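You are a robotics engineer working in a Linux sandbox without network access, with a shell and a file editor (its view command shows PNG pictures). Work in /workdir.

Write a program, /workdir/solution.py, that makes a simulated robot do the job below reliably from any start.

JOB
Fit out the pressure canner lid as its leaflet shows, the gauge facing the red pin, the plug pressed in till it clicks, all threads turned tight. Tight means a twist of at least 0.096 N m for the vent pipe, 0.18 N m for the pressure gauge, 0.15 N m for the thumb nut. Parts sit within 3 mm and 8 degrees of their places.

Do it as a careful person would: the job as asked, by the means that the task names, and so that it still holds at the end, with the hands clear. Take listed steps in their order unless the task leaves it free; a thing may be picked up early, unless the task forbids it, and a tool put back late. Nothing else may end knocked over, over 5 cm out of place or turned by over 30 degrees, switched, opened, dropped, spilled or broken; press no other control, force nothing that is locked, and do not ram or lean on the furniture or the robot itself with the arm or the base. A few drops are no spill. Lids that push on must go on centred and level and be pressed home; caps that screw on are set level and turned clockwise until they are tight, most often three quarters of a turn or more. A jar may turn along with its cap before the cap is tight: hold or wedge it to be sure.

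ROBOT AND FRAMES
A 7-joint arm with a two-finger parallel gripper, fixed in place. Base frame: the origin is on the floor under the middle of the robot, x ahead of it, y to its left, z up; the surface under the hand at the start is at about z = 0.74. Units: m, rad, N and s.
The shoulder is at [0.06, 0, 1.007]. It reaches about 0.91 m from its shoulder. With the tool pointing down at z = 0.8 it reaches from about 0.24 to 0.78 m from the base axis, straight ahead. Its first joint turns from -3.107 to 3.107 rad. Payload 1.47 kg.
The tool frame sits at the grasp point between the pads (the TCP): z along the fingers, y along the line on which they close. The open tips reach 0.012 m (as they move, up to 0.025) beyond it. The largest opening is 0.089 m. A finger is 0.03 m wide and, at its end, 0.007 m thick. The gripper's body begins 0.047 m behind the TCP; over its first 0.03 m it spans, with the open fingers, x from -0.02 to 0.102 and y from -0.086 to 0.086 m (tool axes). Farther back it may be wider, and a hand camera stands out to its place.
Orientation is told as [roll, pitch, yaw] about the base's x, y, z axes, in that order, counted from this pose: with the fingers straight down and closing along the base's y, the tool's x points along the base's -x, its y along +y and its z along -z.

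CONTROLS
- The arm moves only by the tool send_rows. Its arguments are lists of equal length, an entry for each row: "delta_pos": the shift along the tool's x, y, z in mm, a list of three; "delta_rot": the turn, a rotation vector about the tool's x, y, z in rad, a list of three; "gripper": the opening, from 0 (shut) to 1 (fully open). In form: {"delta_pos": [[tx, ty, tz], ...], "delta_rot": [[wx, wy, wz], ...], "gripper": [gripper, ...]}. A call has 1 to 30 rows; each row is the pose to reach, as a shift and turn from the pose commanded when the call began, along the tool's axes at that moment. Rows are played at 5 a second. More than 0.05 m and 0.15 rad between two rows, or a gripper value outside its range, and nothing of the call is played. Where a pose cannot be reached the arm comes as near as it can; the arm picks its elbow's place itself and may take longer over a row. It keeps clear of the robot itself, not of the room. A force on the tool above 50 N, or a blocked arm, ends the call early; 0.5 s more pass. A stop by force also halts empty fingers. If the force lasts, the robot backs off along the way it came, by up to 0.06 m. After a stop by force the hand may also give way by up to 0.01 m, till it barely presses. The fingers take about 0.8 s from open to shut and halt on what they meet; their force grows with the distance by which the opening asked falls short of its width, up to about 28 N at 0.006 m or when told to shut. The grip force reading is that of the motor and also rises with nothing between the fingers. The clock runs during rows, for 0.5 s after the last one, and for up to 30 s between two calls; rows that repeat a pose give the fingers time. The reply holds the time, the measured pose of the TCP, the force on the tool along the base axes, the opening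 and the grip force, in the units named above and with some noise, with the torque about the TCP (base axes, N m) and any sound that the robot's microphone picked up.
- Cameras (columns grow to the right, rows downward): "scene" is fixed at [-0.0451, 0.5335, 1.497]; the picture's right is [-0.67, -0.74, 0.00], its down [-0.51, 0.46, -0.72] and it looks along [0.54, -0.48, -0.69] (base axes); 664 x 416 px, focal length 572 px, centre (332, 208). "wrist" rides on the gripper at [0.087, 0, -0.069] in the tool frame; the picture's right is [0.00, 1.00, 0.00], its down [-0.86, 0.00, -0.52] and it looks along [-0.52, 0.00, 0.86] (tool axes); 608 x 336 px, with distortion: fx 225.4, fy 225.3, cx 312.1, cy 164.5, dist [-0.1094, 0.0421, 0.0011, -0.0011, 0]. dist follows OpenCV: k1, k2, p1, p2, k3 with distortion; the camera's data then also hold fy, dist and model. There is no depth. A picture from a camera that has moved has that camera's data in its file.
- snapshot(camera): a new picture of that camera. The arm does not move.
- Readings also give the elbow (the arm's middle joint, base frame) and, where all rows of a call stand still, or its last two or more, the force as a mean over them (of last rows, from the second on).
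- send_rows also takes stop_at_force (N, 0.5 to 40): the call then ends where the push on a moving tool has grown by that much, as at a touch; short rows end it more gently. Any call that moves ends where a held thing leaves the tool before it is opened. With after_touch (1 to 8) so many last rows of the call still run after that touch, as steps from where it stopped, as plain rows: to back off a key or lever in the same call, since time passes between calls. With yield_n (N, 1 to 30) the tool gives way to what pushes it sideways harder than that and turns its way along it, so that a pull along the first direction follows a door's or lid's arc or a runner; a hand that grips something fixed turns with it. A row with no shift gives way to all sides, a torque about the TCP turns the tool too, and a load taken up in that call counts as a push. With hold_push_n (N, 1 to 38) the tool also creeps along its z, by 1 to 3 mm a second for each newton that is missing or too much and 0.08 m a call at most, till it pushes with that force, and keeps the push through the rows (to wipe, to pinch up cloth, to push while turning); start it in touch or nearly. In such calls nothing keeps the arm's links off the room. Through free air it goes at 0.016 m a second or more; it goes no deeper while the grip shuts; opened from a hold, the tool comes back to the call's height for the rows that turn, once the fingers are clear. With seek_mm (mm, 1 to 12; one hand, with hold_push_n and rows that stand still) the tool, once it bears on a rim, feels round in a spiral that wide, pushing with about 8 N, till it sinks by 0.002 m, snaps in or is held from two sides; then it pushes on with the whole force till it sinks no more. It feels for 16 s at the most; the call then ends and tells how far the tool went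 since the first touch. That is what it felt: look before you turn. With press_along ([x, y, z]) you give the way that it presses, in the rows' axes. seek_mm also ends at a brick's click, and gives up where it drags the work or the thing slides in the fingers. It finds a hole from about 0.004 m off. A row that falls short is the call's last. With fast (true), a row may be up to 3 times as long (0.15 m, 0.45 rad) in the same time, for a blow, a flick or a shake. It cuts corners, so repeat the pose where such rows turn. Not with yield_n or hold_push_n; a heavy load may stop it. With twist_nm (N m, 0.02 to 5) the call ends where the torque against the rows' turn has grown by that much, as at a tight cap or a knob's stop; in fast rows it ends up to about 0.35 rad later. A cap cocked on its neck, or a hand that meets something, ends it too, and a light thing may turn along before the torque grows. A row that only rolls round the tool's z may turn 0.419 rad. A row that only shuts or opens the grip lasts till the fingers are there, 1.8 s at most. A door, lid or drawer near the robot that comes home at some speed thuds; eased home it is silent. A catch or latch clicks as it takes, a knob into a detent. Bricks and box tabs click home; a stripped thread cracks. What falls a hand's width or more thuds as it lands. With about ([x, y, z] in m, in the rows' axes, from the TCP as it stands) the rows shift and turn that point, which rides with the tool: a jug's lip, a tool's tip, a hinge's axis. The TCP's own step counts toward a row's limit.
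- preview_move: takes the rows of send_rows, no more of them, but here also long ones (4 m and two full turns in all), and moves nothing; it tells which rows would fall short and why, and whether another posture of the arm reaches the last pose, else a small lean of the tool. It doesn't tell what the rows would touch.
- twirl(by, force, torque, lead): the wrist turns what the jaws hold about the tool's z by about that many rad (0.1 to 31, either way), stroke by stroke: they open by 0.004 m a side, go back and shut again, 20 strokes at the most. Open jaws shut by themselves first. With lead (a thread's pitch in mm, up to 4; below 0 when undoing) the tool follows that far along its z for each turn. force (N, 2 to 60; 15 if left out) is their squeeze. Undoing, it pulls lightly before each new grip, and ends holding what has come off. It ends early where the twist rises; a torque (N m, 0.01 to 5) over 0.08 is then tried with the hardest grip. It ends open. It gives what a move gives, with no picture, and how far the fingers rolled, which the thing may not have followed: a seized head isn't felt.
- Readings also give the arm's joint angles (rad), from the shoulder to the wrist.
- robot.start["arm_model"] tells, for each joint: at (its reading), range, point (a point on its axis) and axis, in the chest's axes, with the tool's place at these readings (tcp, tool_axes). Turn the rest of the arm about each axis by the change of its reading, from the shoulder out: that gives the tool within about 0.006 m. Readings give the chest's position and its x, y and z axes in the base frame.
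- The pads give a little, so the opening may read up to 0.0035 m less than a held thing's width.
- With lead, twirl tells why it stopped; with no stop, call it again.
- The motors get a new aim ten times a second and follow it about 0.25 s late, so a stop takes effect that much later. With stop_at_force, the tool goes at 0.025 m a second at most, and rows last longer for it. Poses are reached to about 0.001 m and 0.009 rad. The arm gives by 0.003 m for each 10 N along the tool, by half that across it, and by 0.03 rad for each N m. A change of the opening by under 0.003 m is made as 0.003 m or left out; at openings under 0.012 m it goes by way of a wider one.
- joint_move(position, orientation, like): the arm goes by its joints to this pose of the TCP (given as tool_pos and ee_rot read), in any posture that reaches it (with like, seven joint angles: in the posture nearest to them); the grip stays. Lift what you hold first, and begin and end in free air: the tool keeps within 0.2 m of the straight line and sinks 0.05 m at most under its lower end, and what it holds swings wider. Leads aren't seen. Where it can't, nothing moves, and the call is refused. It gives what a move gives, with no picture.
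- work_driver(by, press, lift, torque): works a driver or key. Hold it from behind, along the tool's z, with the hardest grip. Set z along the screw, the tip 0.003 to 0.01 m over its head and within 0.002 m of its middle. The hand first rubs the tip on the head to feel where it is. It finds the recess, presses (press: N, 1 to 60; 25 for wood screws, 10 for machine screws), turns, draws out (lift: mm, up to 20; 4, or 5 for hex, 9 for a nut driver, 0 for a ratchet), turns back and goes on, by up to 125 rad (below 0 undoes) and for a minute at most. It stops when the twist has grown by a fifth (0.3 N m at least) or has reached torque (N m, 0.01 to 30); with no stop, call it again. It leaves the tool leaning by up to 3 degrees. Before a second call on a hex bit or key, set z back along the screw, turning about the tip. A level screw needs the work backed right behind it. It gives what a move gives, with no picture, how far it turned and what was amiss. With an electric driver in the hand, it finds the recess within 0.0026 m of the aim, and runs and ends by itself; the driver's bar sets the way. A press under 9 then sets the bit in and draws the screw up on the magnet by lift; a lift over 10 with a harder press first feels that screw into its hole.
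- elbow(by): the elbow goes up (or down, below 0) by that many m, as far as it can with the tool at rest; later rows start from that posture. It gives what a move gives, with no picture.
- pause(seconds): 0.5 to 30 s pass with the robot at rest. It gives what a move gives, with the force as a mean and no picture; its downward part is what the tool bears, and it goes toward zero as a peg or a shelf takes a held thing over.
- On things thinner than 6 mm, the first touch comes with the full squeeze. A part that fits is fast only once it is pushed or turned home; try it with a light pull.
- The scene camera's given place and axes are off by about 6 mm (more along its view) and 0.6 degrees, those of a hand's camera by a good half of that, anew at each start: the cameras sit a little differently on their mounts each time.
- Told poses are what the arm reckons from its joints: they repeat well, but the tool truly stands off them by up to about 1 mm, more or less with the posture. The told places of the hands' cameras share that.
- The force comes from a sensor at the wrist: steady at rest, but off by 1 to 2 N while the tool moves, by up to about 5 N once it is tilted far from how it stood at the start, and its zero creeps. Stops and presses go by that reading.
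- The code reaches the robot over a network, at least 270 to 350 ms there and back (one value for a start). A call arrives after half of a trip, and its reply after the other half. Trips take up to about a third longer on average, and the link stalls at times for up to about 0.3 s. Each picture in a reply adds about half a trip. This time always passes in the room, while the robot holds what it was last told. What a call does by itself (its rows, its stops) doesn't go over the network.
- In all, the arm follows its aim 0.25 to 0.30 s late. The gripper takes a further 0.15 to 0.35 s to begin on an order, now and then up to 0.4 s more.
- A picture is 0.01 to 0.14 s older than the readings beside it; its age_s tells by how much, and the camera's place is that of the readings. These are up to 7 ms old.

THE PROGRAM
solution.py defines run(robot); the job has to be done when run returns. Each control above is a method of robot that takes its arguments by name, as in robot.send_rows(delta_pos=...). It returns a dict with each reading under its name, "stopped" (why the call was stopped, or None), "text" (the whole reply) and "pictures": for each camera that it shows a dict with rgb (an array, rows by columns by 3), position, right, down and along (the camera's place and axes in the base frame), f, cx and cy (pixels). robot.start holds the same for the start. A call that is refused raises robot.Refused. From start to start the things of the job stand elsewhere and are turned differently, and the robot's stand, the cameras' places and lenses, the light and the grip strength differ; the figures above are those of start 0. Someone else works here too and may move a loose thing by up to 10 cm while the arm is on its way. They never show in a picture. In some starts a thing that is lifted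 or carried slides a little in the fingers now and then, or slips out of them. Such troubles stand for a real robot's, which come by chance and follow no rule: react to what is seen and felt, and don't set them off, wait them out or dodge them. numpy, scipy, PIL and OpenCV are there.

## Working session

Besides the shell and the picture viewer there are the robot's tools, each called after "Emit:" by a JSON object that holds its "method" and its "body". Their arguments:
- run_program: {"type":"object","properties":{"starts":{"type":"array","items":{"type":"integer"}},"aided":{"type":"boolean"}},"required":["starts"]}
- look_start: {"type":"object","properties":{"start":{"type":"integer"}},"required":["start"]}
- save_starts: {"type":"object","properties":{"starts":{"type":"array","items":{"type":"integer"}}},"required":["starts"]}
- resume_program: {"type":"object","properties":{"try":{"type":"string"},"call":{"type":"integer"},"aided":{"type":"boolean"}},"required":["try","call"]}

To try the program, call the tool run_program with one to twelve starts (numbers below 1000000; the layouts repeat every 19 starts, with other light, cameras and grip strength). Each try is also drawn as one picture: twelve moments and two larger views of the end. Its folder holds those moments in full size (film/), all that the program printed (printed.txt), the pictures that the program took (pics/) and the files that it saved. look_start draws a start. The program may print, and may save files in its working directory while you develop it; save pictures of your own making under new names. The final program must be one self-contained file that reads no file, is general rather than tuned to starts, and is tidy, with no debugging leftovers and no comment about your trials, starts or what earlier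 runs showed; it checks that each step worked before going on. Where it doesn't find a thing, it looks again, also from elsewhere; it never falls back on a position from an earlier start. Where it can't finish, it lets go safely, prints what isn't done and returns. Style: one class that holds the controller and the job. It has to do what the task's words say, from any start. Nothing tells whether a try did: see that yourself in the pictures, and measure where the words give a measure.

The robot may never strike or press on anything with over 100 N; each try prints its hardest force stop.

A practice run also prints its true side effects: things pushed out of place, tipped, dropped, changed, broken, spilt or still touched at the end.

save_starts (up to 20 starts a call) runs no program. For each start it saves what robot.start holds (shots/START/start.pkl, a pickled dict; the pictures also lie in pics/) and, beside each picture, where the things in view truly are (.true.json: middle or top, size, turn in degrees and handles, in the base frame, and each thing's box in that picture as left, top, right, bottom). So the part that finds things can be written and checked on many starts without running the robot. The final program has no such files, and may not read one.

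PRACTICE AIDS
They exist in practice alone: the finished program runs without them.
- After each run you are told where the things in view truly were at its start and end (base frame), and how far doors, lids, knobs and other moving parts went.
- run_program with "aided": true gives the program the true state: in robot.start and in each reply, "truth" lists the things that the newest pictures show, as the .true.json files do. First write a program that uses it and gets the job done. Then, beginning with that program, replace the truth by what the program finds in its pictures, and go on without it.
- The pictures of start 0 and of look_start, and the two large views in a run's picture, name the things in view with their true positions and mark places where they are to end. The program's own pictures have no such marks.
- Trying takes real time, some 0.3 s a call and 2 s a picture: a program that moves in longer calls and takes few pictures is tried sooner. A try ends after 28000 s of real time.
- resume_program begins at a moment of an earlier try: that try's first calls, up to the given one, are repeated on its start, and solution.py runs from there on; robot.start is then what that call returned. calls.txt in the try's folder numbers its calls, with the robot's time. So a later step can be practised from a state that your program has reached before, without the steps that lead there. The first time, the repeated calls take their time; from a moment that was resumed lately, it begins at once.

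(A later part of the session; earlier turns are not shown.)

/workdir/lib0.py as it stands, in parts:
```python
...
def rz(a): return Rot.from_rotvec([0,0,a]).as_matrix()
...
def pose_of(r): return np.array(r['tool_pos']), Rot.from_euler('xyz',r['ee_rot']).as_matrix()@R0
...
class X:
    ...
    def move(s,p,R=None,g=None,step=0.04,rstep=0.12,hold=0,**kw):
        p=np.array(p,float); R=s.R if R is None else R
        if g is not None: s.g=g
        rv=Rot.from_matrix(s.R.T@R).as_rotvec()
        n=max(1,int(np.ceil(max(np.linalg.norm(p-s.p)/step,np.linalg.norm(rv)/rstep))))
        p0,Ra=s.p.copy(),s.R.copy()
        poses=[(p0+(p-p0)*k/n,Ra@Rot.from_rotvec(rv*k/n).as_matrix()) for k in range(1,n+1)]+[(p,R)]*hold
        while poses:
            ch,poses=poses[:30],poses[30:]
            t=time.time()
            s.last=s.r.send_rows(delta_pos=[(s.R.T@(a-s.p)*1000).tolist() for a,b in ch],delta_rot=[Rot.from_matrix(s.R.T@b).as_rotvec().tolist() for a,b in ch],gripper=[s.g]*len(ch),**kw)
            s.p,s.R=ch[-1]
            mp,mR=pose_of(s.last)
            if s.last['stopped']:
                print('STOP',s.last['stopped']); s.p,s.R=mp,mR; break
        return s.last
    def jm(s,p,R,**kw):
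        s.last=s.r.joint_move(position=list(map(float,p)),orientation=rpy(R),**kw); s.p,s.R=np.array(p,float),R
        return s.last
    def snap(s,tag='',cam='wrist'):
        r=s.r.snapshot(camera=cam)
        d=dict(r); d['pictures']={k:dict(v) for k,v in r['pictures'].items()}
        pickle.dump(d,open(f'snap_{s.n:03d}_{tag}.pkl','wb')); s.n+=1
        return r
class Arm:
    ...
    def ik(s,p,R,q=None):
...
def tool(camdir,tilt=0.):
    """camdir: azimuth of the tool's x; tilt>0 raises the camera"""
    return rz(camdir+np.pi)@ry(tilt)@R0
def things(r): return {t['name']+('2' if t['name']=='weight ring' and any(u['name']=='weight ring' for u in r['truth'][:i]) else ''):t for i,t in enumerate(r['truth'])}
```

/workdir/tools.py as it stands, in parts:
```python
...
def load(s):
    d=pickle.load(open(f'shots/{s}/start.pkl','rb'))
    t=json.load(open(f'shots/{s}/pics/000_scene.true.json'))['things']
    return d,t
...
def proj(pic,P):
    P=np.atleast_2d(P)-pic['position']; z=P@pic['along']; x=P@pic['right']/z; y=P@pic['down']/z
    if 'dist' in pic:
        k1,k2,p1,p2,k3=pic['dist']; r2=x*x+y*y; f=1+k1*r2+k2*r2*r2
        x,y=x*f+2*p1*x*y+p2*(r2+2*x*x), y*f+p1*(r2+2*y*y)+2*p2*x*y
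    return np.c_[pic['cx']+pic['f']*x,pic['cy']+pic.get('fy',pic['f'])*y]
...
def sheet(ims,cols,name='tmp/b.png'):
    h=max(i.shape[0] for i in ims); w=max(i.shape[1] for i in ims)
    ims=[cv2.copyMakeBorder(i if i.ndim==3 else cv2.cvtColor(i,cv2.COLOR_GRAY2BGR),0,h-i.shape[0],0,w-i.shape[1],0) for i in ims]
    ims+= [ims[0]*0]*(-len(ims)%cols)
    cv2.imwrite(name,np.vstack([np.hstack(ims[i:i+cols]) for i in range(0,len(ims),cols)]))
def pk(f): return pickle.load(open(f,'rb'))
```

View /workdir/tmp/b.png

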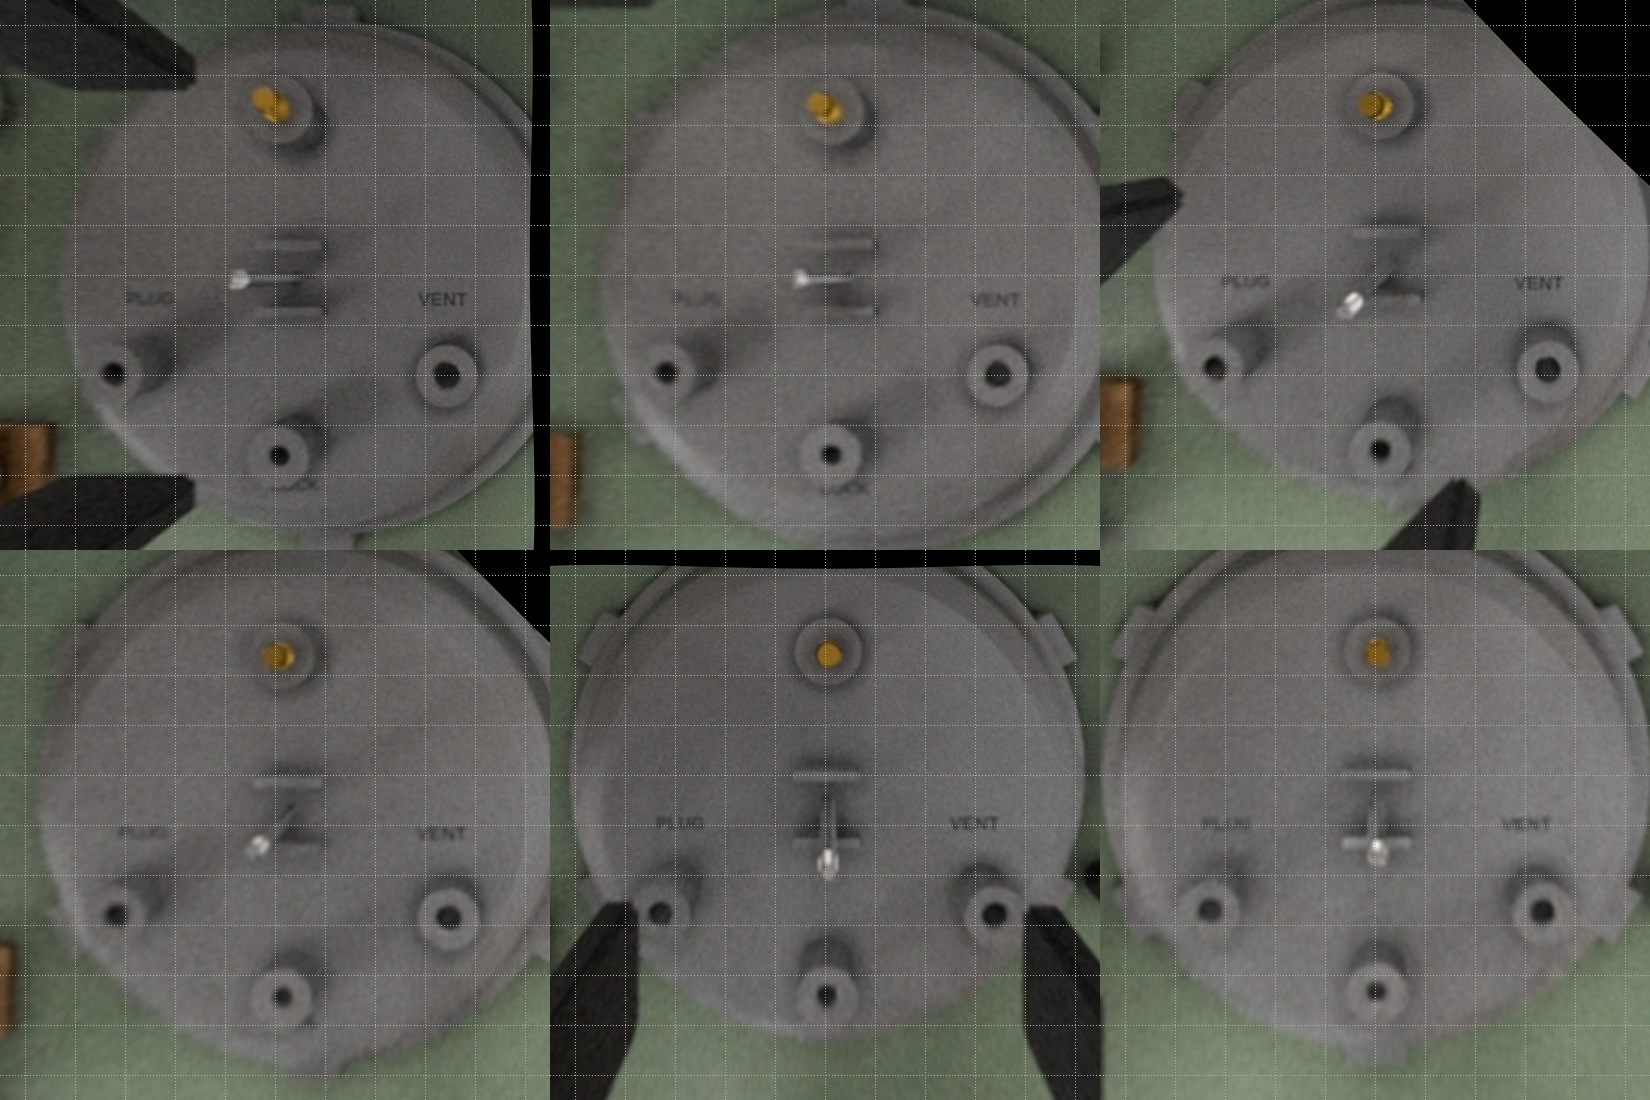

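```bash
cd /workdir; cat > ba.py <<'EOF'
from tools import *
from scipy.optimize import least_squares
from scipy.ndimage import map_coordinates
import sys
pics=[pk(f)['pictures']['wrist'] for f in sorted(glob.glob('runs/006_start0/snap*'))]
def calp(pic,c):
    B=np.c_[pic['right'],pic['down'],pic['along']]; q=dict(pic)
    q['position']=pic['position']+B@c[3:6]/1000; B=B@cv2.Rodrigues(c[:3]/100)[0]
    q['right'],q['down'],q['along']=B.T; return q
def circ(c,r,a): return np.c_[c[0]+r*np.cos(a),c[1]+r*np.sin(a),c[2]+0*a]/1000
def measure(pic,c,r,sign,rng=3.0,chan=(1/3,1/3,1/3),half=None):
    a=np.linspace(0,2*np.pi,24,endpoint=False)
    if half is not None:
        e=pic['position']*1000-c; a=np.arctan2(e[1],e[0])+half+np.linspace(-1.3,1.3,16)
    uv=proj(pic,circ(c,r,a)); t=proj(pic,circ(c,r,a+0.01))-uv; n=np.c_[t[:,1],-t[:,0]]; n/=np.linalg.norm(n,axis=1)[:,None]
    n*=np.sign(((proj(pic,circ(c,r*1.05,a))-uv)*n).sum(1))[:,None]
    g=cv2.GaussianBlur(pic['rgb'].astype(np.float32)@np.float32(chan),(0,0),0.6)
    s=np.arange(-rng,rng+.01,0.25); S=uv[:,None]+s[None,:,None]*n[:,None]
    pr=map_coordinates(g,[S[...,1],S[...,0]],order=3,mode='nearest'); d=np.gradient(pr,axis=1)*sign
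    w=np.maximum(d-0.5*d.max(1,keepdims=True),0); o=(w*s).sum(1)/(w.sum(1)+1e-9)
    ok=(d.max(1)>0.5)&(uv[:,0]>3)&(uv[:,0]<604)&(uv[:,1]>3)&(uv[:,1]<332)&(pr.max(1)>60)
    return a[ok],(uv+o[:,None]*n)[ok],n[ok]
x=np.r_[np.zeros(6),449,76,786,5, 449,-56,786,5.5, 416,10,786,4, 553,10,795,4.5,0,0]
for it in range(6):
    M=[]
    for i,p in enumerate(pics):
        q=calp(p,x)
        for k in range(4):
            f=x[6+4*k:10+4*k]
            M.append((i,k)+(measure(q,f[:3],f[3],1,4 if it<2 else 2) if k<3 else measure(q,f[:3],f[3],-1,5 if it<2 else 2,chan=(1,0,-1),half=np.pi)))
    def res(x,det=False):
        Q=[calp(p,x) for p in pics]
        o=[((proj(Q[i],circ(x[6+4*k:9+4*k],x[9+4*k],a))+x[-2:]*0-uv)*n).sum(1) for i,k,a,uv,n in M]
        return o if det else np.concatenate(o+[x[-2:]])
    r=least_squares(res,x,loss='soft_l1',f_scale=0.3); x=r.x
    print(np.round(x[:6],2),np.round(x[6:-2].reshape(4,4),2).tolist(),np.median(np.abs(r.fun)))
o=res(x,True)
for i in range(len(pics)):
    print(i,[np.round(np.linalg.lstsq(M[4*i+k][4],o[4*i+k],rcond=None)[0],2).tolist() if len(o[4*i+k])>5 else None for k in range(3)])
np.save('tmp/cal0.npy',x)
EOF
python3 ba.py
```

```text
[ -1.2   -0.23  -0.46  -0.69  59.47 -97.06] [[448.08, 76.36, 902.38, 4.18], [448.53, -55.28, 902.61, 4.64], [415.65, 10.51, 901.96, 3.47], [552.14, 10.79, 910.6, 3.78]] 0.34345504507490393
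[-0.79  0.18 -0.28 -1.87 -3.17 10.39] [[447.34, 76.44, 777.98, 4.58], [447.56, -55.33, 778.25, 4.83], [415.4, 10.59, 778.15, 3.84], [551.28, 10.65, 787.36, 4.1]] 0.2187119415909637
[-0.74  0.27 -0.32 -2.05 -4.54 13.08] [[447.32, 76.36, 775.1, 4.69], [447.57, -55.28, 775.33, 4.95], [415.47, 10.53, 775.27, 3.9], [551.17, 10.66, 784.55, 4.1]] 0.21265206259840466
[-0.74  0.27 -0.3  -2.04 -4.22 12.57] [[447.33, 76.37, 775.7, 4.69], [447.55, -55.27, 775.93, 4.95], [415.47, 10.55, 775.87, 3.9], [551.17, 10.65, 785.15, 4.1]] 0.21326402302614228
[-0.74  0.27 -0.3  -2.04 -4.21 12.55] [[447.33, 76.37, 775.73, 4.69], [447.55, -55.27, 775.96, 4.95], [415.47, 10.55, 775.89, 3.9], [551.17, 10.65, 785.17, 4.1]] 0.21342711312186052
[-0.74  0.27 -0.3  -2.04 -4.21 12.55] [[447.33, 76.37, 775.72, 4.69], [447.55, -55.27, 775.95, 4.95], [415.47, 10.55, 775.89, 3.9], [551.17, 10.65, 785.17, 4.1]] 0.2134562655017352
0 [[-0.03, -0.02], [-0.17, -0.11], [0.32, 0.29]]
1 [[-0.12, -0.08], [0.01, 0.01], [0.25, 0.0]]
2 [[-0.13, -0.17], [0.24, -0.06], [0.05, -0.01]]
3 [[0.11, -0.01], [0.08, 0.22], [-0.12, 0.07]]
4 [[-0.39, -0.14], [0.24, -0.03], [0.08, -0.19]]
5 [[0.06, 0.05], [-0.16, 0.23], [-0.21, 0.22]]
6 [[0.15, -0.11], [0.08, -0.13], [0.27, -0.3]]
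7 [[0.5, 0.21], [0.46, 0.08], [0.25, 0.2]]
8 [[-0.31, -0.06], [-0.09, -0.2], [0.38, -0.15]]
9 [[-0.49, -0.08], [-0.3, -0.03], [-0.12, -0.03]]
10 [[-0.14, 0.1], [0.16, -0.05], [-0.05, 0.11]]
11 [[0.17, 0.29], [0.19, -0.3], [0.13, -0.05]]
12 [[0.37, -0.22], [-0.1, 0.1], [-0.16, 0.04]]
13 [[-0.2, 0.4], [-0.15, 0.1], [-0.33, -0.06]]
```

```bash
cd /workdir
cat >> lib0.py <<'EOF'
def tipz(w): return (11.9+np.sqrt(55**2-(w*500-8.9)**2)-42.04)/1000
def brief(r): return 't=%.1f p=%s rot=%s F=%s M=%s w=%.1f gf=%.1f %s %s'%(r['time'],np.round(np.array(r['tool_pos'])*1000,1).tolist(),r['ee_rot'],r.get('mean force',r['wrist_force']),r['moment'],r['grip_width']*1000,r['gripper_force'],r['stopped'] or '',[(k,v) for k,v in r.items() if k not in KEYS] or '')
KEYS={'stopped','text','time','tool_pos','ee_rot','wrist_force','moment','grip_width','gripper_force','joint angles','elbow',"joints allow a turn about the tool's z of",'chest position','chest axes','truth','pictures','mean force'}
class Y(X):
    def __init__(s,robot):
        super().__init__(robot); s.arm=Arm(pickle.loads(ARM) if 'arm_model' not in robot.start else robot.start); s.g=min(1,robot.start['grip_width']/0.0888) if robot.start['gripper_force']<5 else 0
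    def mv(s,p,R=None,g=None,tag=None,**kw):
        s.p,mR=pose_of(s.last); R=s.R if R is None else R; s.R=mR
        r=s.move(p,R,g,**kw); s.R=R
        if tag: print(tag,brief(r))
        return r
    def here(s): return pose_of(s.last)[0]
    def rel(s,d,**kw): return s.mv(s.here()+np.array(d),**kw)
    def grip(s,g,tag=None):
        s.g=g; s.last=s.r.send_rows(delta_pos=[[0,0,0]]*3,delta_rot=[[0,0,0]]*3,gripper=[g]*3)
        if tag: print(tag,brief(s.last))
    def go(s,p,R,z=0.88,g=None):
        p=np.array(p,float); h=s.here()
        if h[2]<z: s.mv([h[0],h[1],z])
        up=np.array([p[0],p[1],max(z,p[2])]); q,e=s.arm.ik(up,R)
        s.jm(up,R,like=q.tolist())
        s.mv(p,R,g,hold=1)
    def truth(s,name,tag='',cam='wrist'):
        r=s.snap(tag or name.replace(' ','_'),cam); t=[t for t in r['truth'] if t['name']==name]
        print('   truth',name,[(u['centre'],u['yaw'],u['tilt'],u['foot_top_z']) for u in t]); return t
    def do(s,f,tag,**kw):
        s.last=getattr(s.r,f)(**kw); print(tag,brief(s.last)); s.R=pose_of(s.last)[1]; return s.last
LID=np.array([0.4854,0.01055,0.74])
def lid(u,v,z): return LID+np.array([u,v,z])/1000
EOF
cat > body.py <<'EOF'
def run(robot):
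    x=Y(robot); T=things(robot.start)
    c=np.array(T['lid handle']['centre']); yaw=np.radians(T['lid handle']['yaw'])
    R=tool(yaw); z=0.772-0.014+tipz(0.022)
    x.go([c[0],c[1],z+0.04],R,g=0.45); t=x.truth('lid handle')[0]; c=np.array(t['centre']); R=tool(np.radians(t['yaw']))
    x.mv([c[0],c[1],z+0.04],R)
    x.mv([c[0],c[1],z],R,tag='down',step=0.01,hold=1); x.grip(0,'grip')
    x.rel([0,0,0.09],tag='lift'); x.truth('lid handle')
    R=tool(-np.pi/2); dz=z-0.74
    x.mv(lid(0,0,90)+[0,0,dz],R); x.mv(lid(0,0,76)+[0,0,dz],R,tag='over',hold=1); x.truth('lid handle')
    x.mv(lid(0,0,31)+[0,0,dz],R,tag='set',step=0.003,stop_at_force=5); x.truth('lid handle')
    x.grip(0.4,'open'); x.rel([0,0,0.04]); x.truth('lid handle')
    c=np.array(T['thumb nut']['centre']); z=0.7415+tipz(0.024); dz=z-0.74
    x.go([c[0],c[1],z+0.04],R,g=0.45); c=np.array(x.truth('thumb nut')[0]['centre'])
    x.mv([c[0],c[1],z],R,tag='down',step=0.01,hold=1); x.grip(0,'grip')
    x.rel([0,0,0.09],tag='lift')
    x.mv(lid(0,0,90)+[0,0,dz],R); x.mv(lid(0,0,76)+[0,0,dz],R,tag='over',hold=1); x.truth('thumb nut')
    x.mv(lid(0,0,64)+[0,0,dz],R,tag='set',step=0.001,stop_at_force=4); x.truth('thumb nut')
    for k in range(3):
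        r=x.do('twirl','twirl',by=6.0,force=20,torque=0.2,lead=1.0); print(r['text']); x.truth('thumb nut')
    x.g=0.45
    x.rel([0,0,0.04]); x.truth('thumb nut')
EOF
cat lib0.py body.py > solution.py
```

```text
(no output)
```

Emit:
{"method": "run_program", "body": {"starts": [0], "aided": true}}

```text
start 0: the program ran to its end; ended at 52 s after 35 calls; force stops 0; side effects: none; picture: runs/007_start0/film.png
truly, at the start (base frame, m): lid handle middle [0.329, 0.197, 0.756], turned -102.0 degrees; lock pin middle [0.296, -0.23, 0.751], turned -100.0 degrees; regulator weight middle [0.576, 0.197, 0.76], turned -35.0 degrees; weight ring middle [0.502, 0.216, 0.744], turned 10.0 degrees; weight ring middle [0.656, 0.266, 0.744], turned 141.0 degrees; gauge washer middle [0.387, 0.179, 0.756], turned -93.0 degrees; thumb nut middle [0.361, 0.275, 0.746], turned -141.0 degrees; safety plug middle [0.426, -0.135, 0.749], turned -38.0 degrees; vent pipe middle [0.471, -0.161, 0.756], turned -34.0 degrees; pressure gauge middle [0.628, -0.246, 0.75], turned -14.0 degrees; fittings board middle [0.505, -0.197, 0.753], turned -89.0 degrees; pressure canner lid middle [0.485, 0.01, 0.776], turned -90.0 degrees; canner lid leaflet middle [0.724, 0.01, 0.883], turned -90.0 degrees
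truly, at the end (base frame, m): lid handle middle [0.485, 0.009, 0.79], turned -89.0 degrees; lock pin middle [0.296, -0.23, 0.751], turned -100.0 degrees; regulator weight middle [0.576, 0.197, 0.76], turned -35.0 degrees; weight ring middle [0.502, 0.216, 0.744], turned 10.0 degrees; weight ring middle [0.656, 0.266, 0.744], turned 141.0 degrees; gauge washer middle [0.387, 0.179, 0.756], turned -93.0 degrees; thumb nut middle [0.36, 0.275, 0.746], turned -140.0 degrees; safety plug middle [0.426, -0.135, 0.749], turned -38.0 degrees; vent pipe middle [0.471, -0.161, 0.756], turned -34.0 degrees; pressure gauge middle [0.628, -0.246, 0.75], turned -14.0 degrees; pressure canner lid middle [0.485, 0.01, 0.776], turned -90.0 degrees; canner lid leaflet middle [0.724, 0.01, 0.883], turned -90.0 degrees; washer rest middle [0.387, 0.179, 0.747], turned -93.0 degrees; fittings board middle [0.505, -0.197, 0.753], turned -89.0 degrees; short rail middle [0.517, 0.34, 0.762], turned -90.0 degrees; long rail middle [0.38, 0.34, 0.762], turned -90.0 degrees
the force on the tool changed by as much as was asked; the commanded pose now lies on the row's line, as far along as the tool got")]
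   truth thumb nut [([0.36, 0.275, 0.746], -140.0, 0, [0.74, 0.753])]
twirl t=43.7 p=[485.1, 10.8, 836.0] rot=[0.0, 0.004, 1.571] F=[-0.01, -0.12, 0.12] M=[0.02, 0.0, 0.01] w=0.0 gf=19.8 the jaws are shut, and hold nothing [('fingers rolled', 0.0), ('strokes', 0)]
time: 43.7
tool_pos: [0.4851, 0.0108, 0.836]
ee_rot: [0.0, 0.004, 1.571]
wrist_force: [-0.1, -0.1, 0.1]
mean force: [-0.01, -0.12, 0.12]
moment: [0.02, 0.0, 0.01]
grip_width: 0.0
gripper_force: 19.8
joint angles: [0.279, 0.063, -0.253, 2.384, 0.021, 0.696, 1.581]
elbow: [0.1299, 0.0061, 1.2959]
chest position: [-0.0001, 0.0001, 1.0071]
chest axes: [[1.0, 0.0, 0.0], [0.0, 1.0, 0.0], [0.0, 0.0, 1.0]]
fingers rolled: 0.0
strokes: 0
stopped: the jaws are shut, and hold nothing
   truth thumb nut [([0.36, 0.275, 0.746], -140.0, 0, [0.74, 0.753])]
twirl t=46.6 p=[485.1, 10.8, 836.0] rot=[0.0, 0.004, 1.571] F=[-0.06, -0.12, 0.13] M=[0.02, 0.02, 0.01] w=0.0 gf=19.8 the jaws are shut, and hold nothing [('fingers rolled', 0.0), ('strokes', 0)]
time: 46.6
tool_pos: [0.4851, 0.0108, 0.836]
ee_rot: [0.0, 0.004, 1.571]
wrist_force: [0.0, -0.1, 0.2]
mean force: [-0.06, -0.12, 0.13]
moment: [0.02, 0.02, 0.01]
grip_width: 0.0
gripper_force: 19.8
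joint angles: [0.279, 0.063, -0.253, 2.384, 0.021, 0.696, 1.581]
elbow: [0.1299, 0.0061, 1.2959]
chest position: [-0.0001, 0.0001, 1.0071]
chest axes: [[1.0, 0.0, 0.0], [0.0, 1.0, 0.0], [0.0, 0.0, 1.0]]
fingers rolled: 0.0
strokes: 0
stopped: the jaws are shut, and hold nothing
   truth thumb nut [([0.36, 0.275, 0.746], -140.0, 0, [0.74, 0.753])]
twirl t=49.4 p=[485.1, 10.8, 836.0] rot=[0.0, 0.004, 1.571] F=[0.0, -0.1, 0.12] M=[-0.01, 0.01, 0.01] w=0.0 gf=20.4 the jaws are shut, and hold nothing [('fingers rolled', 0.0), ('strokes', 0)]
time: 49.4
tool_pos: [0.4851, 0.0108, 0.836]
ee_rot: [0.0, 0.004, 1.571]
wrist_force: [0.0, 0.1, 0.3]
mean force: [0.0, -0.1, 0.12]
moment: [-0.01, 0.01, 0.01]
grip_width: 0.0
gripper_force: 20.4
joint angles: [0.279, 0.063, -0.253, 2.384, 0.021, 0.696, 1.581]
elbow: [0.1299, 0.0061, 1.2959]
chest position: [-0.0001, 0.0001, 1.0071]
chest axes: [[1.0, 0.0, 0.0], [0.0, 1.0, 0.0], [0.0, 0.0, 1.0]]
fingers rolled: 0.0
strokes: 0
stopped: the jaws are shut, and hold nothing
   truth thumb nut [([0.36, 0.275, 0.746], -140.0, 0, [0.74, 0.753])]
   truth thumb nut [([0.36, 0.275, 0.746], -140.0, 0, [0.74, 0.753])]
```

```bash
cd /workdir; head -22 runs/007_start0/printed.txt | cut -c1-220; python3 -c "
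from tools import *
ims=[pk(f)['pictures']['wrist']['rgb'][::-1,::-1,::-1] for f in sorted(glob.glob('runs/007_start0/snap*'))[:8]]
sheet(ims,3)"
```

```text
   truth lid handle [([0.329, 0.197, 0.756], -102.0, 0, [0.74, 0.772])]
down t=9.3 p=[329.0, 196.5, 783.5] rot=[0.002, 0.003, 1.355] F=[0.0, 0.3, -0.1] M=[-0.05, 0.02, 0.01] w=39.6 gf=0.1  
grip t=11.2 p=[329.1, 196.7, 783.4] rot=[-0.006, 0.007, 1.354] F=[0.02, 0.16, 0.03] M=[-0.03, 0.01, 0.0] w=22.0 gf=28.3  
lift t=12.7 p=[329.2, 195.5, 872.6] rot=[0.007, -0.005, 1.363] F=[-0.2, -0.3, -0.3] M=[0.03, -0.02, 0.0] w=22.0 gf=27.6  
   truth lid handle [([0.33, 0.197, 0.846], -102.0, 1, [0.83, 0.863])]
over t=17.1 p=[484.3, 10.7, 859.1] rot=[0.003, -0.002, 1.576] F=[0.2, -0.1, -0.5] M=[0.03, 0.04, 0.0] w=22.0 gf=28.0  
   truth lid handle [([0.485, 0.011, 0.832], -90.0, 1, [0.816, 0.848])]
STOP stopped in row 6: the force on the tool changed by as much as was asked; the commanded pose now lies on the row's line, as far along as the tool got
set t=19.6 p=[485.6, 10.4, 849.4] rot=[0.003, 0.0, 1.576] F=[-0.1, -0.6, 0.4] M=[-0.02, 0.01, 0.0] w=22.0 gf=28.0 stopped in row 6: the force on the tool changed by as much as was asked; the commanded pose now lies on th
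   truth lid handle [([0.486, 0.011, 0.822], -90.0, 0, [0.806, 0.838])]
open t=22.1 p=[485.5, 10.7, 849.3] rot=[0.003, -0.002, 1.576] F=[0.08, -0.23, -0.01] M=[0.01, 0.01, 0.01] w=35.6 gf=0.1  
   truth lid handle [([0.485, 0.009, 0.79], -89.0, 0, [0.774, 0.806])]
   truth thumb nut [([0.361, 0.275, 0.746], -141.0, 0, [0.74, 0.753])]
down t=29.8 p=[361.0, 274.9, 766.6] rot=[0.002, -0.002, 1.569] F=[0.2, -0.1, -0.2] M=[0.01, 0.04, 0.01] w=40.4 gf=0.1  
grip t=31.6 p=[361.1, 275.0, 766.7] rot=[0.002, -0.002, 1.569] F=[0.2, -0.2, -0.11] M=[0.02, 0.04, 0.01] w=24.0 gf=27.6  
STOP stopped in row 3: the held thing left the tool; the commanded pose is now the measured one
lift t=33.4 p=[360.1, 275.3, 856.9] rot=[-0.009, 0.002, 1.578] F=[0.1, -0.5, 0.1] M=[0.07, 0.0, 0.0] w=0.0 gf=19.8 stopped in row 3: the held thing left the tool; the commanded pose is now the measured one [('stopped in 
over t=37.2 p=[484.9, 10.8, 843.0] rot=[0.0, 0.002, 1.571] F=[0.1, -0.3, -0.1] M=[0.03, 0.02, -0.01] w=0.0 gf=19.8  
   truth thumb nut [([0.36, 0.275, 0.746], -140.0, 0, [0.74, 0.753])]
STOP stopped in row 10: the force on the tool changed by as much as was asked; the commanded pose now lies on the row's line, as far along as the tool got
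set t=40.7 p=[485.0, 10.8, 836.0] rot=[0.0, 0.004, 1.571] F=[-0.2, 0.0, 0.5] M=[0.01, 0.02, 0.01] w=0.0 gf=22.4 stopped in row 10: the force on the tool changed by as much as was asked; the commanded pose now lies on the
   truth thumb nut [([0.36, 0.275, 0.746], -140.0, 0, [0.74, 0.753])]
```

View /workdir/tmp/b.png

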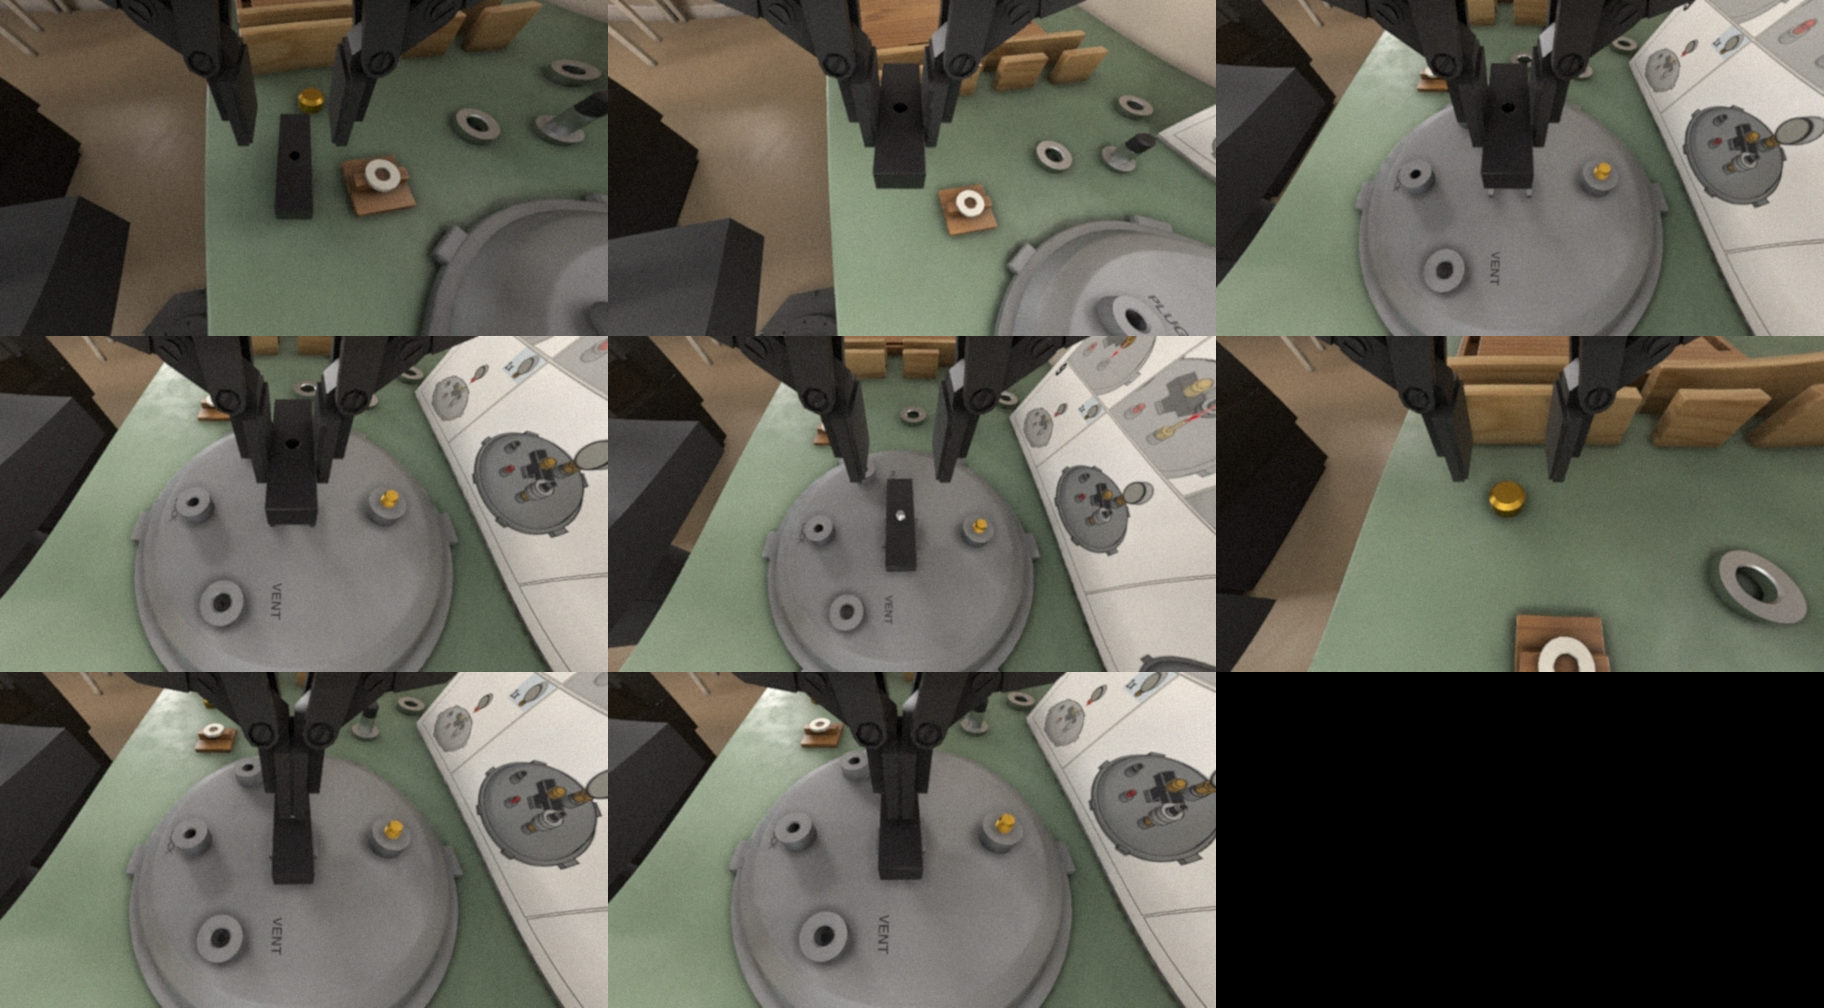

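```bash
cd /workdir; cat runs/007_start0/calls.txt | sed -n 12,24p; python3 - <<'EOF'
from tools import *
d,t=load(0)
open('lib0.py','a').write('ARM=%r\n'%pickle.dumps({'arm_model':d['arm_model'],'chest position':d['chest position']}))
EOF
cat > body.py <<'EOF'
def run(robot):
    x=Y(robot); print(robot.start.keys())
    R=tool(-np.pi/2)
    c=np.array([0.361,0.275,0.746]); z=0.7415+tipz(0.024); dz=z-0.74
    for k in range(3):
        x.go([c[0],c[1],z+0.04],R,g=0.45); c=np.array(x.truth('thumb nut')[0]['centre'])
        x.mv([c[0],c[1],z],R,tag='down',step=0.01,hold=1); x.grip(0,'grip')
        x.rel([0,0,0.02],tag='lift',step=0.004)
        r=x.rel([0,0,0.07],tag='lift',step=0.02)
        if r['grip_width']>0.01: break
    x.mv(lid(0,0,90)+[0,0,dz],R); x.mv(lid(0,0,76)+[0,0,dz],R,tag='over',hold=1); x.truth('thumb nut')
    x.mv(lid(0,0,64)+[0,0,dz],R,tag='set',step=0.001,stop_at_force=4); x.truth('thumb nut')
    for k in range(3):
        r=x.do('twirl','twirl',by=6.0,force=20,torque=0.2,lead=1.0); x.truth('thumb nut')
    x.g=0.45
    x.rel([0,0,0.04]); x.truth('thumb nut')
EOF
sed -i "s/'pictures','mean force'}/'pictures','mean force','stopped in row'}/; s/r\['stopped'\] or '',\[(k,v) for k,v in r.items() if k not in KEYS\]/(r['stopped'] or '')[:150],[(k,v) for k,v in r.items() if k not in KEYS and not k.startswith('stopped')]/; s/print('STOP',s.last\['stopped'\]); //" lib0.py
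cat lib0.py body.py > solution.py
```

```text
12 19.6 s send_rows
13 20.0 s snapshot
14 22.1 s send_rows
15 23.4 s send_rows
16 23.7 s snapshot
17 25.8 s joint_move
18 27.3 s send_rows
19 27.7 s snapshot
20 29.8 s send_rows
21 31.6 s send_rows
22 33.4 s send_rows
23 35.9 s send_rows
24 37.2 s send_rows
```

Emit:
{"method": "resume_program", "body": {"try": "007_start0", "call": 15, "aided": true}}

```text
start 0: the program ran to its end; ended at 146 s after 28 calls; force stops 0; side effects: none; picture: runs/008_start0/film.png
truly, at the start (base frame, m): lid handle middle [0.329, 0.197, 0.756], turned -102.0 degrees; lock pin middle [0.296, -0.23, 0.751], turned -100.0 degrees; regulator weight middle [0.576, 0.197, 0.76], turned -35.0 degrees; weight ring middle [0.502, 0.216, 0.744], turned 10.0 degrees; weight ring middle [0.656, 0.266, 0.744], turned 141.0 degrees; gauge washer middle [0.387, 0.179, 0.756], turned -93.0 degrees; thumb nut middle [0.361, 0.275, 0.746], turned -141.0 degrees; safety plug middle [0.426, -0.135, 0.749], turned -38.0 degrees; vent pipe middle [0.471, -0.161, 0.756], turned -34.0 degrees; pressure gauge middle [0.628, -0.246, 0.75], turned -14.0 degrees; fittings board middle [0.505, -0.197, 0.753], turned -89.0 degrees; pressure canner lid middle [0.485, 0.01, 0.776], turned -90.0 degrees; canner lid leaflet middle [0.724, 0.01, 0.883], turned -90.0 degrees
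truly, at the end (base frame, m): lid handle middle [0.485, 0.011, 0.79], turned -89.0 degrees; lock pin middle [0.296, -0.23, 0.751], turned -100.0 degrees; regulator weight middle [0.576, 0.197, 0.76], turned -35.0 degrees; weight ring middle [0.502, 0.216, 0.744], turned 10.0 degrees; weight ring middle [0.656, 0.266, 0.744], turned 141.0 degrees; gauge washer middle [0.387, 0.179, 0.756], turned -93.0 degrees; thumb nut middle [0.485, 0.011, 0.815], turned -67.0 degrees; safety plug middle [0.426, -0.135, 0.749], turned -38.0 degrees; vent pipe middle [0.471, -0.161, 0.756], turned -34.0 degrees; pressure gauge middle [0.628, -0.246, 0.75], turned -14.0 degrees; pressure canner lid middle [0.485, 0.011, 0.776], turned -90.0 degrees; canner lid leaflet middle [0.724, 0.01, 0.883], turned -90.0 degrees; washer rest middle [0.387, 0.179, 0.747], turned -93.0 degrees; fittings board middle [0.505, -0.197, 0.753], turned -89.0 degrees; short rail middle [0.517, 0.34, 0.762], turned -90.0 degrees; long rail middle [0.38, 0.34, 0.762], turned -90.0 degrees
 'pictures', 'arm_model'])
   truth thumb nut [([0.361, 0.275, 0.746], -141.0, 0, [0.74, 0.753])]
down t=29.6 p=[361.4, 275.8, 766.1] rot=[0.0, 0.0, 1.578] F=[0.1, -0.2, 0.1] M=[0.02, 0.02, 0.01] w=40.4 gf=0.1  
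grip t=31.7 p=[361.4, 275.7, 766.0] rot=[0.0, 0.0, 1.578] F=[0.06, -0.12, -0.07] M=[-0.03, -0.01, 0.01] w=24.0 gf=27.5  
lift t=33.9 p=[361.1, 275.3, 786.6] rot=[0.0, 0.0, 1.569] F=[-0.3, -0.2, 0.0] M=[0.02, -0.04, 0.0] w=24.0 gf=27.6  
lift t=35.5 p=[361.2, 275.4, 855.7] rot=[0.0, -0.002, 1.569] F=[0.1, -0.4, 0.1] M=[0.06, 0.02, -0.01] w=0.0 gf=19.9 stopped in row 4: the held thing left the tool; the commanded pose is now the measured one 
   truth thumb nut [([0.373, 0.271, 0.746], -106.0, 0, [0.74, 0.753])]
down t=42.0 p=[373.2, 270.4, 766.3] rot=[0.002, 0.0, 1.567] F=[-0.2, -0.1, 0.2] M=[0.01, -0.01, 0.0] w=40.0 gf=0.0  
grip t=44.1 p=[373.0, 270.9, 766.7] rot=[0.002, 0.0, 1.578] F=[0.21, -0.46, 0.29] M=[0.04, 0.07, 0.01] w=24.0 gf=28.0  
lift t=46.2 p=[373.0, 271.0, 786.8] rot=[0.0, 0.0, 1.569] F=[0.2, -0.2, -0.3] M=[0.01, 0.03, 0.0] w=24.0 gf=28.4  
lift t=48.0 p=[372.9, 271.0, 856.7] rot=[0.0, 0.0, 1.569] F=[0.2, 0.0, -0.5] M=[0.0, 0.03, -0.01] w=24.0 gf=28.2  
over t=52.5 p=[485.1, 11.0, 843.2] rot=[0.0, -0.003, 1.569] F=[0.1, -0.2, -0.5] M=[0.03, 0.02, -0.01] w=24.0 gf=27.7  
   truth thumb nut [([0.485, 0.011, 0.823], -106.0, 0, [0.816, 0.829])]
set t=55.0 p=[485.1, 10.9, 838.2] rot=[0.002, -0.002, 1.569] F=[1.0, 0.1, -2.9] M=[-0.02, 0.02, -0.01] w=23.6 gf=27.9 stopped in row 5: the force on the tool changed by as much as was asked; the commanded pose now lies on the row's line, as far along as the tool got 
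   truth thumb nut [([0.485, 0.011, 0.819], -115.0, 0, [0.813, 0.826])]
twirl t=83.8 p=[484.9, 10.6, 838.2] rot=[-0.005, 0.0, 1.853] F=[0.05, 0.01, -0.01] M=[0.01, 0.03, 0.01] w=36.0 gf=0.0  [('fingers rolled', 6.004), ('strokes', 3)]
   truth thumb nut [([0.485, 0.011, 0.817], -99.0, 0, [0.811, 0.824])]
twirl t=113.0 p=[484.7, 10.6, 837.4] rot=[-0.012, 0.009, 2.14] F=[0.1, 0.0, -0.08] M=[-0.03, 0.03, 0.02] w=36.0 gf=0.1  [('fingers rolled', 6.004), ('strokes', 3)]
   truth thumb nut [([0.485, 0.011, 0.816], -83.0, 0, [0.81, 0.823])]
twirl t=143.0 p=[484.5, 10.8, 836.9] rot=[-0.014, 0.014, 2.421] F=[0.14, 0.09, 0.02] M=[0.0, 0.01, 0.01] w=36.0 gf=0.0  [('fingers rolled', 6.004), ('strokes', 4)]
   truth thumb nut [([0.485, 0.011, 0.815], -67.0, 0, [0.809, 0.822])]
   truth thumb nut [([0.485, 0.011, 0.815], -67.0, 0, [0.809, 0.822])]
```

```bash
cd /workdir; tail -12 runs/008_start0/calls.txt; cat > body.py <<'EOF'
def run(robot):
    x=Y(robot)
    for k in range(4):
        r=x.do('twirl','twirl',by=6.0,force=20,torque=0.22,lead=1.25); x.truth('thumb nut')
        if r['stopped']: print(r['stopped']); break
    x.grip(0,'grip')
    for k in range(6):
        x.mv(x.here(),rz(-0.05)@x.R,tag='turn',step=0.01,rstep=0.02,twist_nm=0.3,hold=3)
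    x.grip(0.45,'open')
    x.rel([0,0,0.04]); x.truth('thumb nut')
    c=np.array([0.296,-0.23,0.751]); z=0.7505+tipz(0.015); dz=z-0.74; R=tool(np.pi/2)
    for k in range(3):
        x.go([c[0],c[1],z+0.04],R,g=0.35); c=np.array(x.truth('lock pin')[0]['centre'])
        x.mv([c[0],c[1],z],R,tag='down',step=0.01,hold=1); x.grip(0,'grip')
        r=x.rel([0,0,0.07],tag='lift',step=0.02)
        if r['grip_width']>0.01: break
    x.mv(lid(-70,0,70)+[0,0,dz],R); x.mv(lid(-70,0,52)+[0,0,dz],R,tag='over',hold=1); x.truth('lock pin')
    x.mv(lid(-70,0,32)+[0,0,dz],R,tag='set',step=0.001,stop_at_force=4); x.truth('lock pin')
    x.grip(0.3,'open'); x.rel([0,0,0.04]); x.truth('lock pin')
EOF
cat lib0.py body.py > solution.py
```

```text
32 52.5 s send_rows
33 52.9 s snapshot
34 55.0 s send_rows
35 55.3 s snapshot
36 83.8 s twirl
37 84.1 s snapshot
38 113.0 s twirl
39 113.3 s snapshot
40 143.0 s twirl
41 143.4 s snapshot
42 144.9 s send_rows
43 145.3 s snapshot
```

Emit:
{"method": "resume_program", "body": {"try": "008_start0", "call": 40, "aided": true}}

```text
start 0: the program ran to its end; ended at 115 s after 27 calls; force stops 0; side effects: none; picture: runs/009_start0/film.png
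truly, at the start (base frame, m): lid handle middle [0.329, 0.197, 0.756], turned -102.0 degrees; lock pin middle [0.296, -0.23, 0.751], turned -100.0 degrees; regulator weight middle [0.576, 0.197, 0.76], turned -35.0 degrees; weight ring middle [0.502, 0.216, 0.744], turned 10.0 degrees; weight ring middle [0.656, 0.266, 0.744], turned 141.0 degrees; gauge washer middle [0.387, 0.179, 0.756], turned -93.0 degrees; thumb nut middle [0.361, 0.275, 0.746], turned -141.0 degrees; safety plug middle [0.426, -0.135, 0.749], turned -38.0 degrees; vent pipe middle [0.471, -0.161, 0.756], turned -34.0 degrees; pressure gauge middle [0.628, -0.246, 0.75], turned -14.0 degrees; fittings board middle [0.505, -0.197, 0.753], turned -89.0 degrees; pressure canner lid middle [0.485, 0.01, 0.776], turned -90.0 degrees; canner lid leaflet middle [0.724, 0.01, 0.883], turned -90.0 degrees
truly, at the end (base frame, m): lid handle middle [0.485, 0.01, 0.79], turned -89.0 degrees; lock pin middle [0.415, 0.01, 0.786], turned -100.0 degrees; regulator weight middle [0.576, 0.197, 0.76], turned -35.0 degrees; weight ring middle [0.502, 0.216, 0.744], turned 10.0 degrees; weight ring middle [0.656, 0.266, 0.744], turned 141.0 degrees; gauge washer middle [0.387, 0.179, 0.756], turned -93.0 degrees; thumb nut middle [0.421, 0.249, 0.746], turned -74.0 degrees; safety plug middle [0.426, -0.135, 0.749], turned -38.0 degrees; vent pipe middle [0.471, -0.161, 0.756], turned -34.0 degrees; pressure gauge middle [0.628, -0.246, 0.75], turned -14.0 degrees; pressure canner lid middle [0.485, 0.01, 0.776], turned -90.0 degrees; washer rest middle [0.387, 0.179, 0.747], turned -93.0 degrees; fittings board middle [0.505, -0.197, 0.753], turned -89.0 degrees; canner lid leaflet middle [0.724, 0.01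, 0.883], turned -90.0 degrees; long rail middle [0.38, 0.34, 0.762], turned -90.0 degrees; short rail middle [0.517, 0.34, 0.762], turned -90.0 degrees
twirl t=67.7 p=[485.5, 11.3, 836.0] rot=[0.0, -0.005, 1.569] F=[0.32, -0.09, 0.27] M=[0.0, 0.04, 0.0] w=0.0 gf=22.7 the jaws are shut, and hold nothing [('fingers rolled', 0.0), ('strokes', 0)]
   truth thumb nut [([0.421, 0.249, 0.746], -74.0, 180, [0.74, 0.753])]
the jaws are shut, and hold nothing
grip t=69.8 p=[485.5, 11.3, 836.0] rot=[0.0, -0.005, 1.569] F=[0.35, -0.1, 0.3] M=[0.01, 0.07, 0.0] w=0.0 gf=21.9  
turn t=71.8 p=[485.5, 11.3, 836.0] rot=[0.0, -0.005, 1.52] F=[0.33, -0.15, -0.15] M=[0.02, 0.03, 0.01] w=0.0 gf=23.2  
turn t=73.9 p=[485.5, 11.4, 836.0] rot=[0.0, -0.005, 1.471] F=[0.24, 0.0, 0.16] M=[-0.01, 0.05, 0.0] w=0.0 gf=22.1  
turn t=76.0 p=[485.5, 11.4, 836.0] rot=[0.0, -0.005, 1.424] F=[0.27, 0.27, 0.21] M=[-0.04, 0.06, 0.0] w=0.0 gf=22.3  
turn t=78.1 p=[485.5, 11.4, 836.0] rot=[0.0, -0.005, 1.368] F=[0.11, -0.22, -0.19] M=[0.01, 0.02, 0.0] w=0.0 gf=22.8  
turn t=80.3 p=[485.5, 11.4, 836.0] rot=[0.0, -0.005, 1.318] F=[0.06, -0.22, -0.13] M=[0.03, 0.0, 0.0] w=0.0 gf=22.4  
turn t=82.4 p=[485.5, 11.4, 836.0] rot=[0.0, -0.005, 1.269] F=[0.13, -0.13, 0.05] M=[0.02, 0.05, 0.01] w=0.0 gf=22.2  
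open t=84.5 p=[485.5, 11.4, 836.0] rot=[0.0, -0.005, 1.269] F=[0.06, -0.13, 0.08] M=[0.04, 0.02, 0.01] w=40.0 gf=0.1  
   truth thumb nut [([0.421, 0.249, 0.746], -74.0, 180, [0.74, 0.753])]
   truth lock pin [([0.296, -0.23, 0.751], -100.0, 0, [0.74, 0.762])]
down t=97.2 p=[295.2, -229.4, 774.8] rot=[-0.002, 0.0, -1.569] F=[0.2, -0.1, 0.2] M=[0.0, 0.03, 0.0] w=30.8 gf=0.1  
grip t=99.1 p=[295.3, -229.4, 775.0] rot=[-0.002, 0.0, -1.578] F=[0.29, -0.05, 0.11] M=[0.01, 0.04, 0.0] w=14.9 gf=27.9  
lift t=100.8 p=[295.3, -229.6, 845.1] rot=[-0.002, 0.0, -1.569] F=[0.3, -0.1, -0.1] M=[0.01, 0.05, 0.0] w=14.9 gf=28.2  
over t=105.2 p=[415.8, 11.0, 827.2] rot=[0.004, 0.002, -1.569] F=[0.2, 0.1, 0.0] M=[-0.03, 0.04, 0.0] w=14.9 gf=27.8  
   truth lock pin [([0.416, 0.011, 0.803], -99.0, 0, [0.792, 0.814])]
set t=110.5 p=[415.1, 10.8, 811.2] rot=[-0.002, -0.005, -1.569] F=[0.3, 0.1, 0.2] M=[-0.02, 0.05, 0.0] w=14.9 gf=28.4 stopped in row 19: the force on the tool changed by as much as was asked; the commanded pose now lies on the row's line, as far along as the tool got 
   truth lock pin [([0.415, 0.01, 0.787], -99.0, 0, [0.776, 0.798])]
open t=112.9 p=[415.2, 10.8, 811.1] rot=[-0.002, -0.005, -1.569] F=[0.1, -0.01, 0.03] M=[-0.01, 0.01, -0.01] w=26.8 gf=0.1  
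   truth lock pin [([0.415, 0.01, 0.786], -100.0, 0, [0.775, 0.797])]
```

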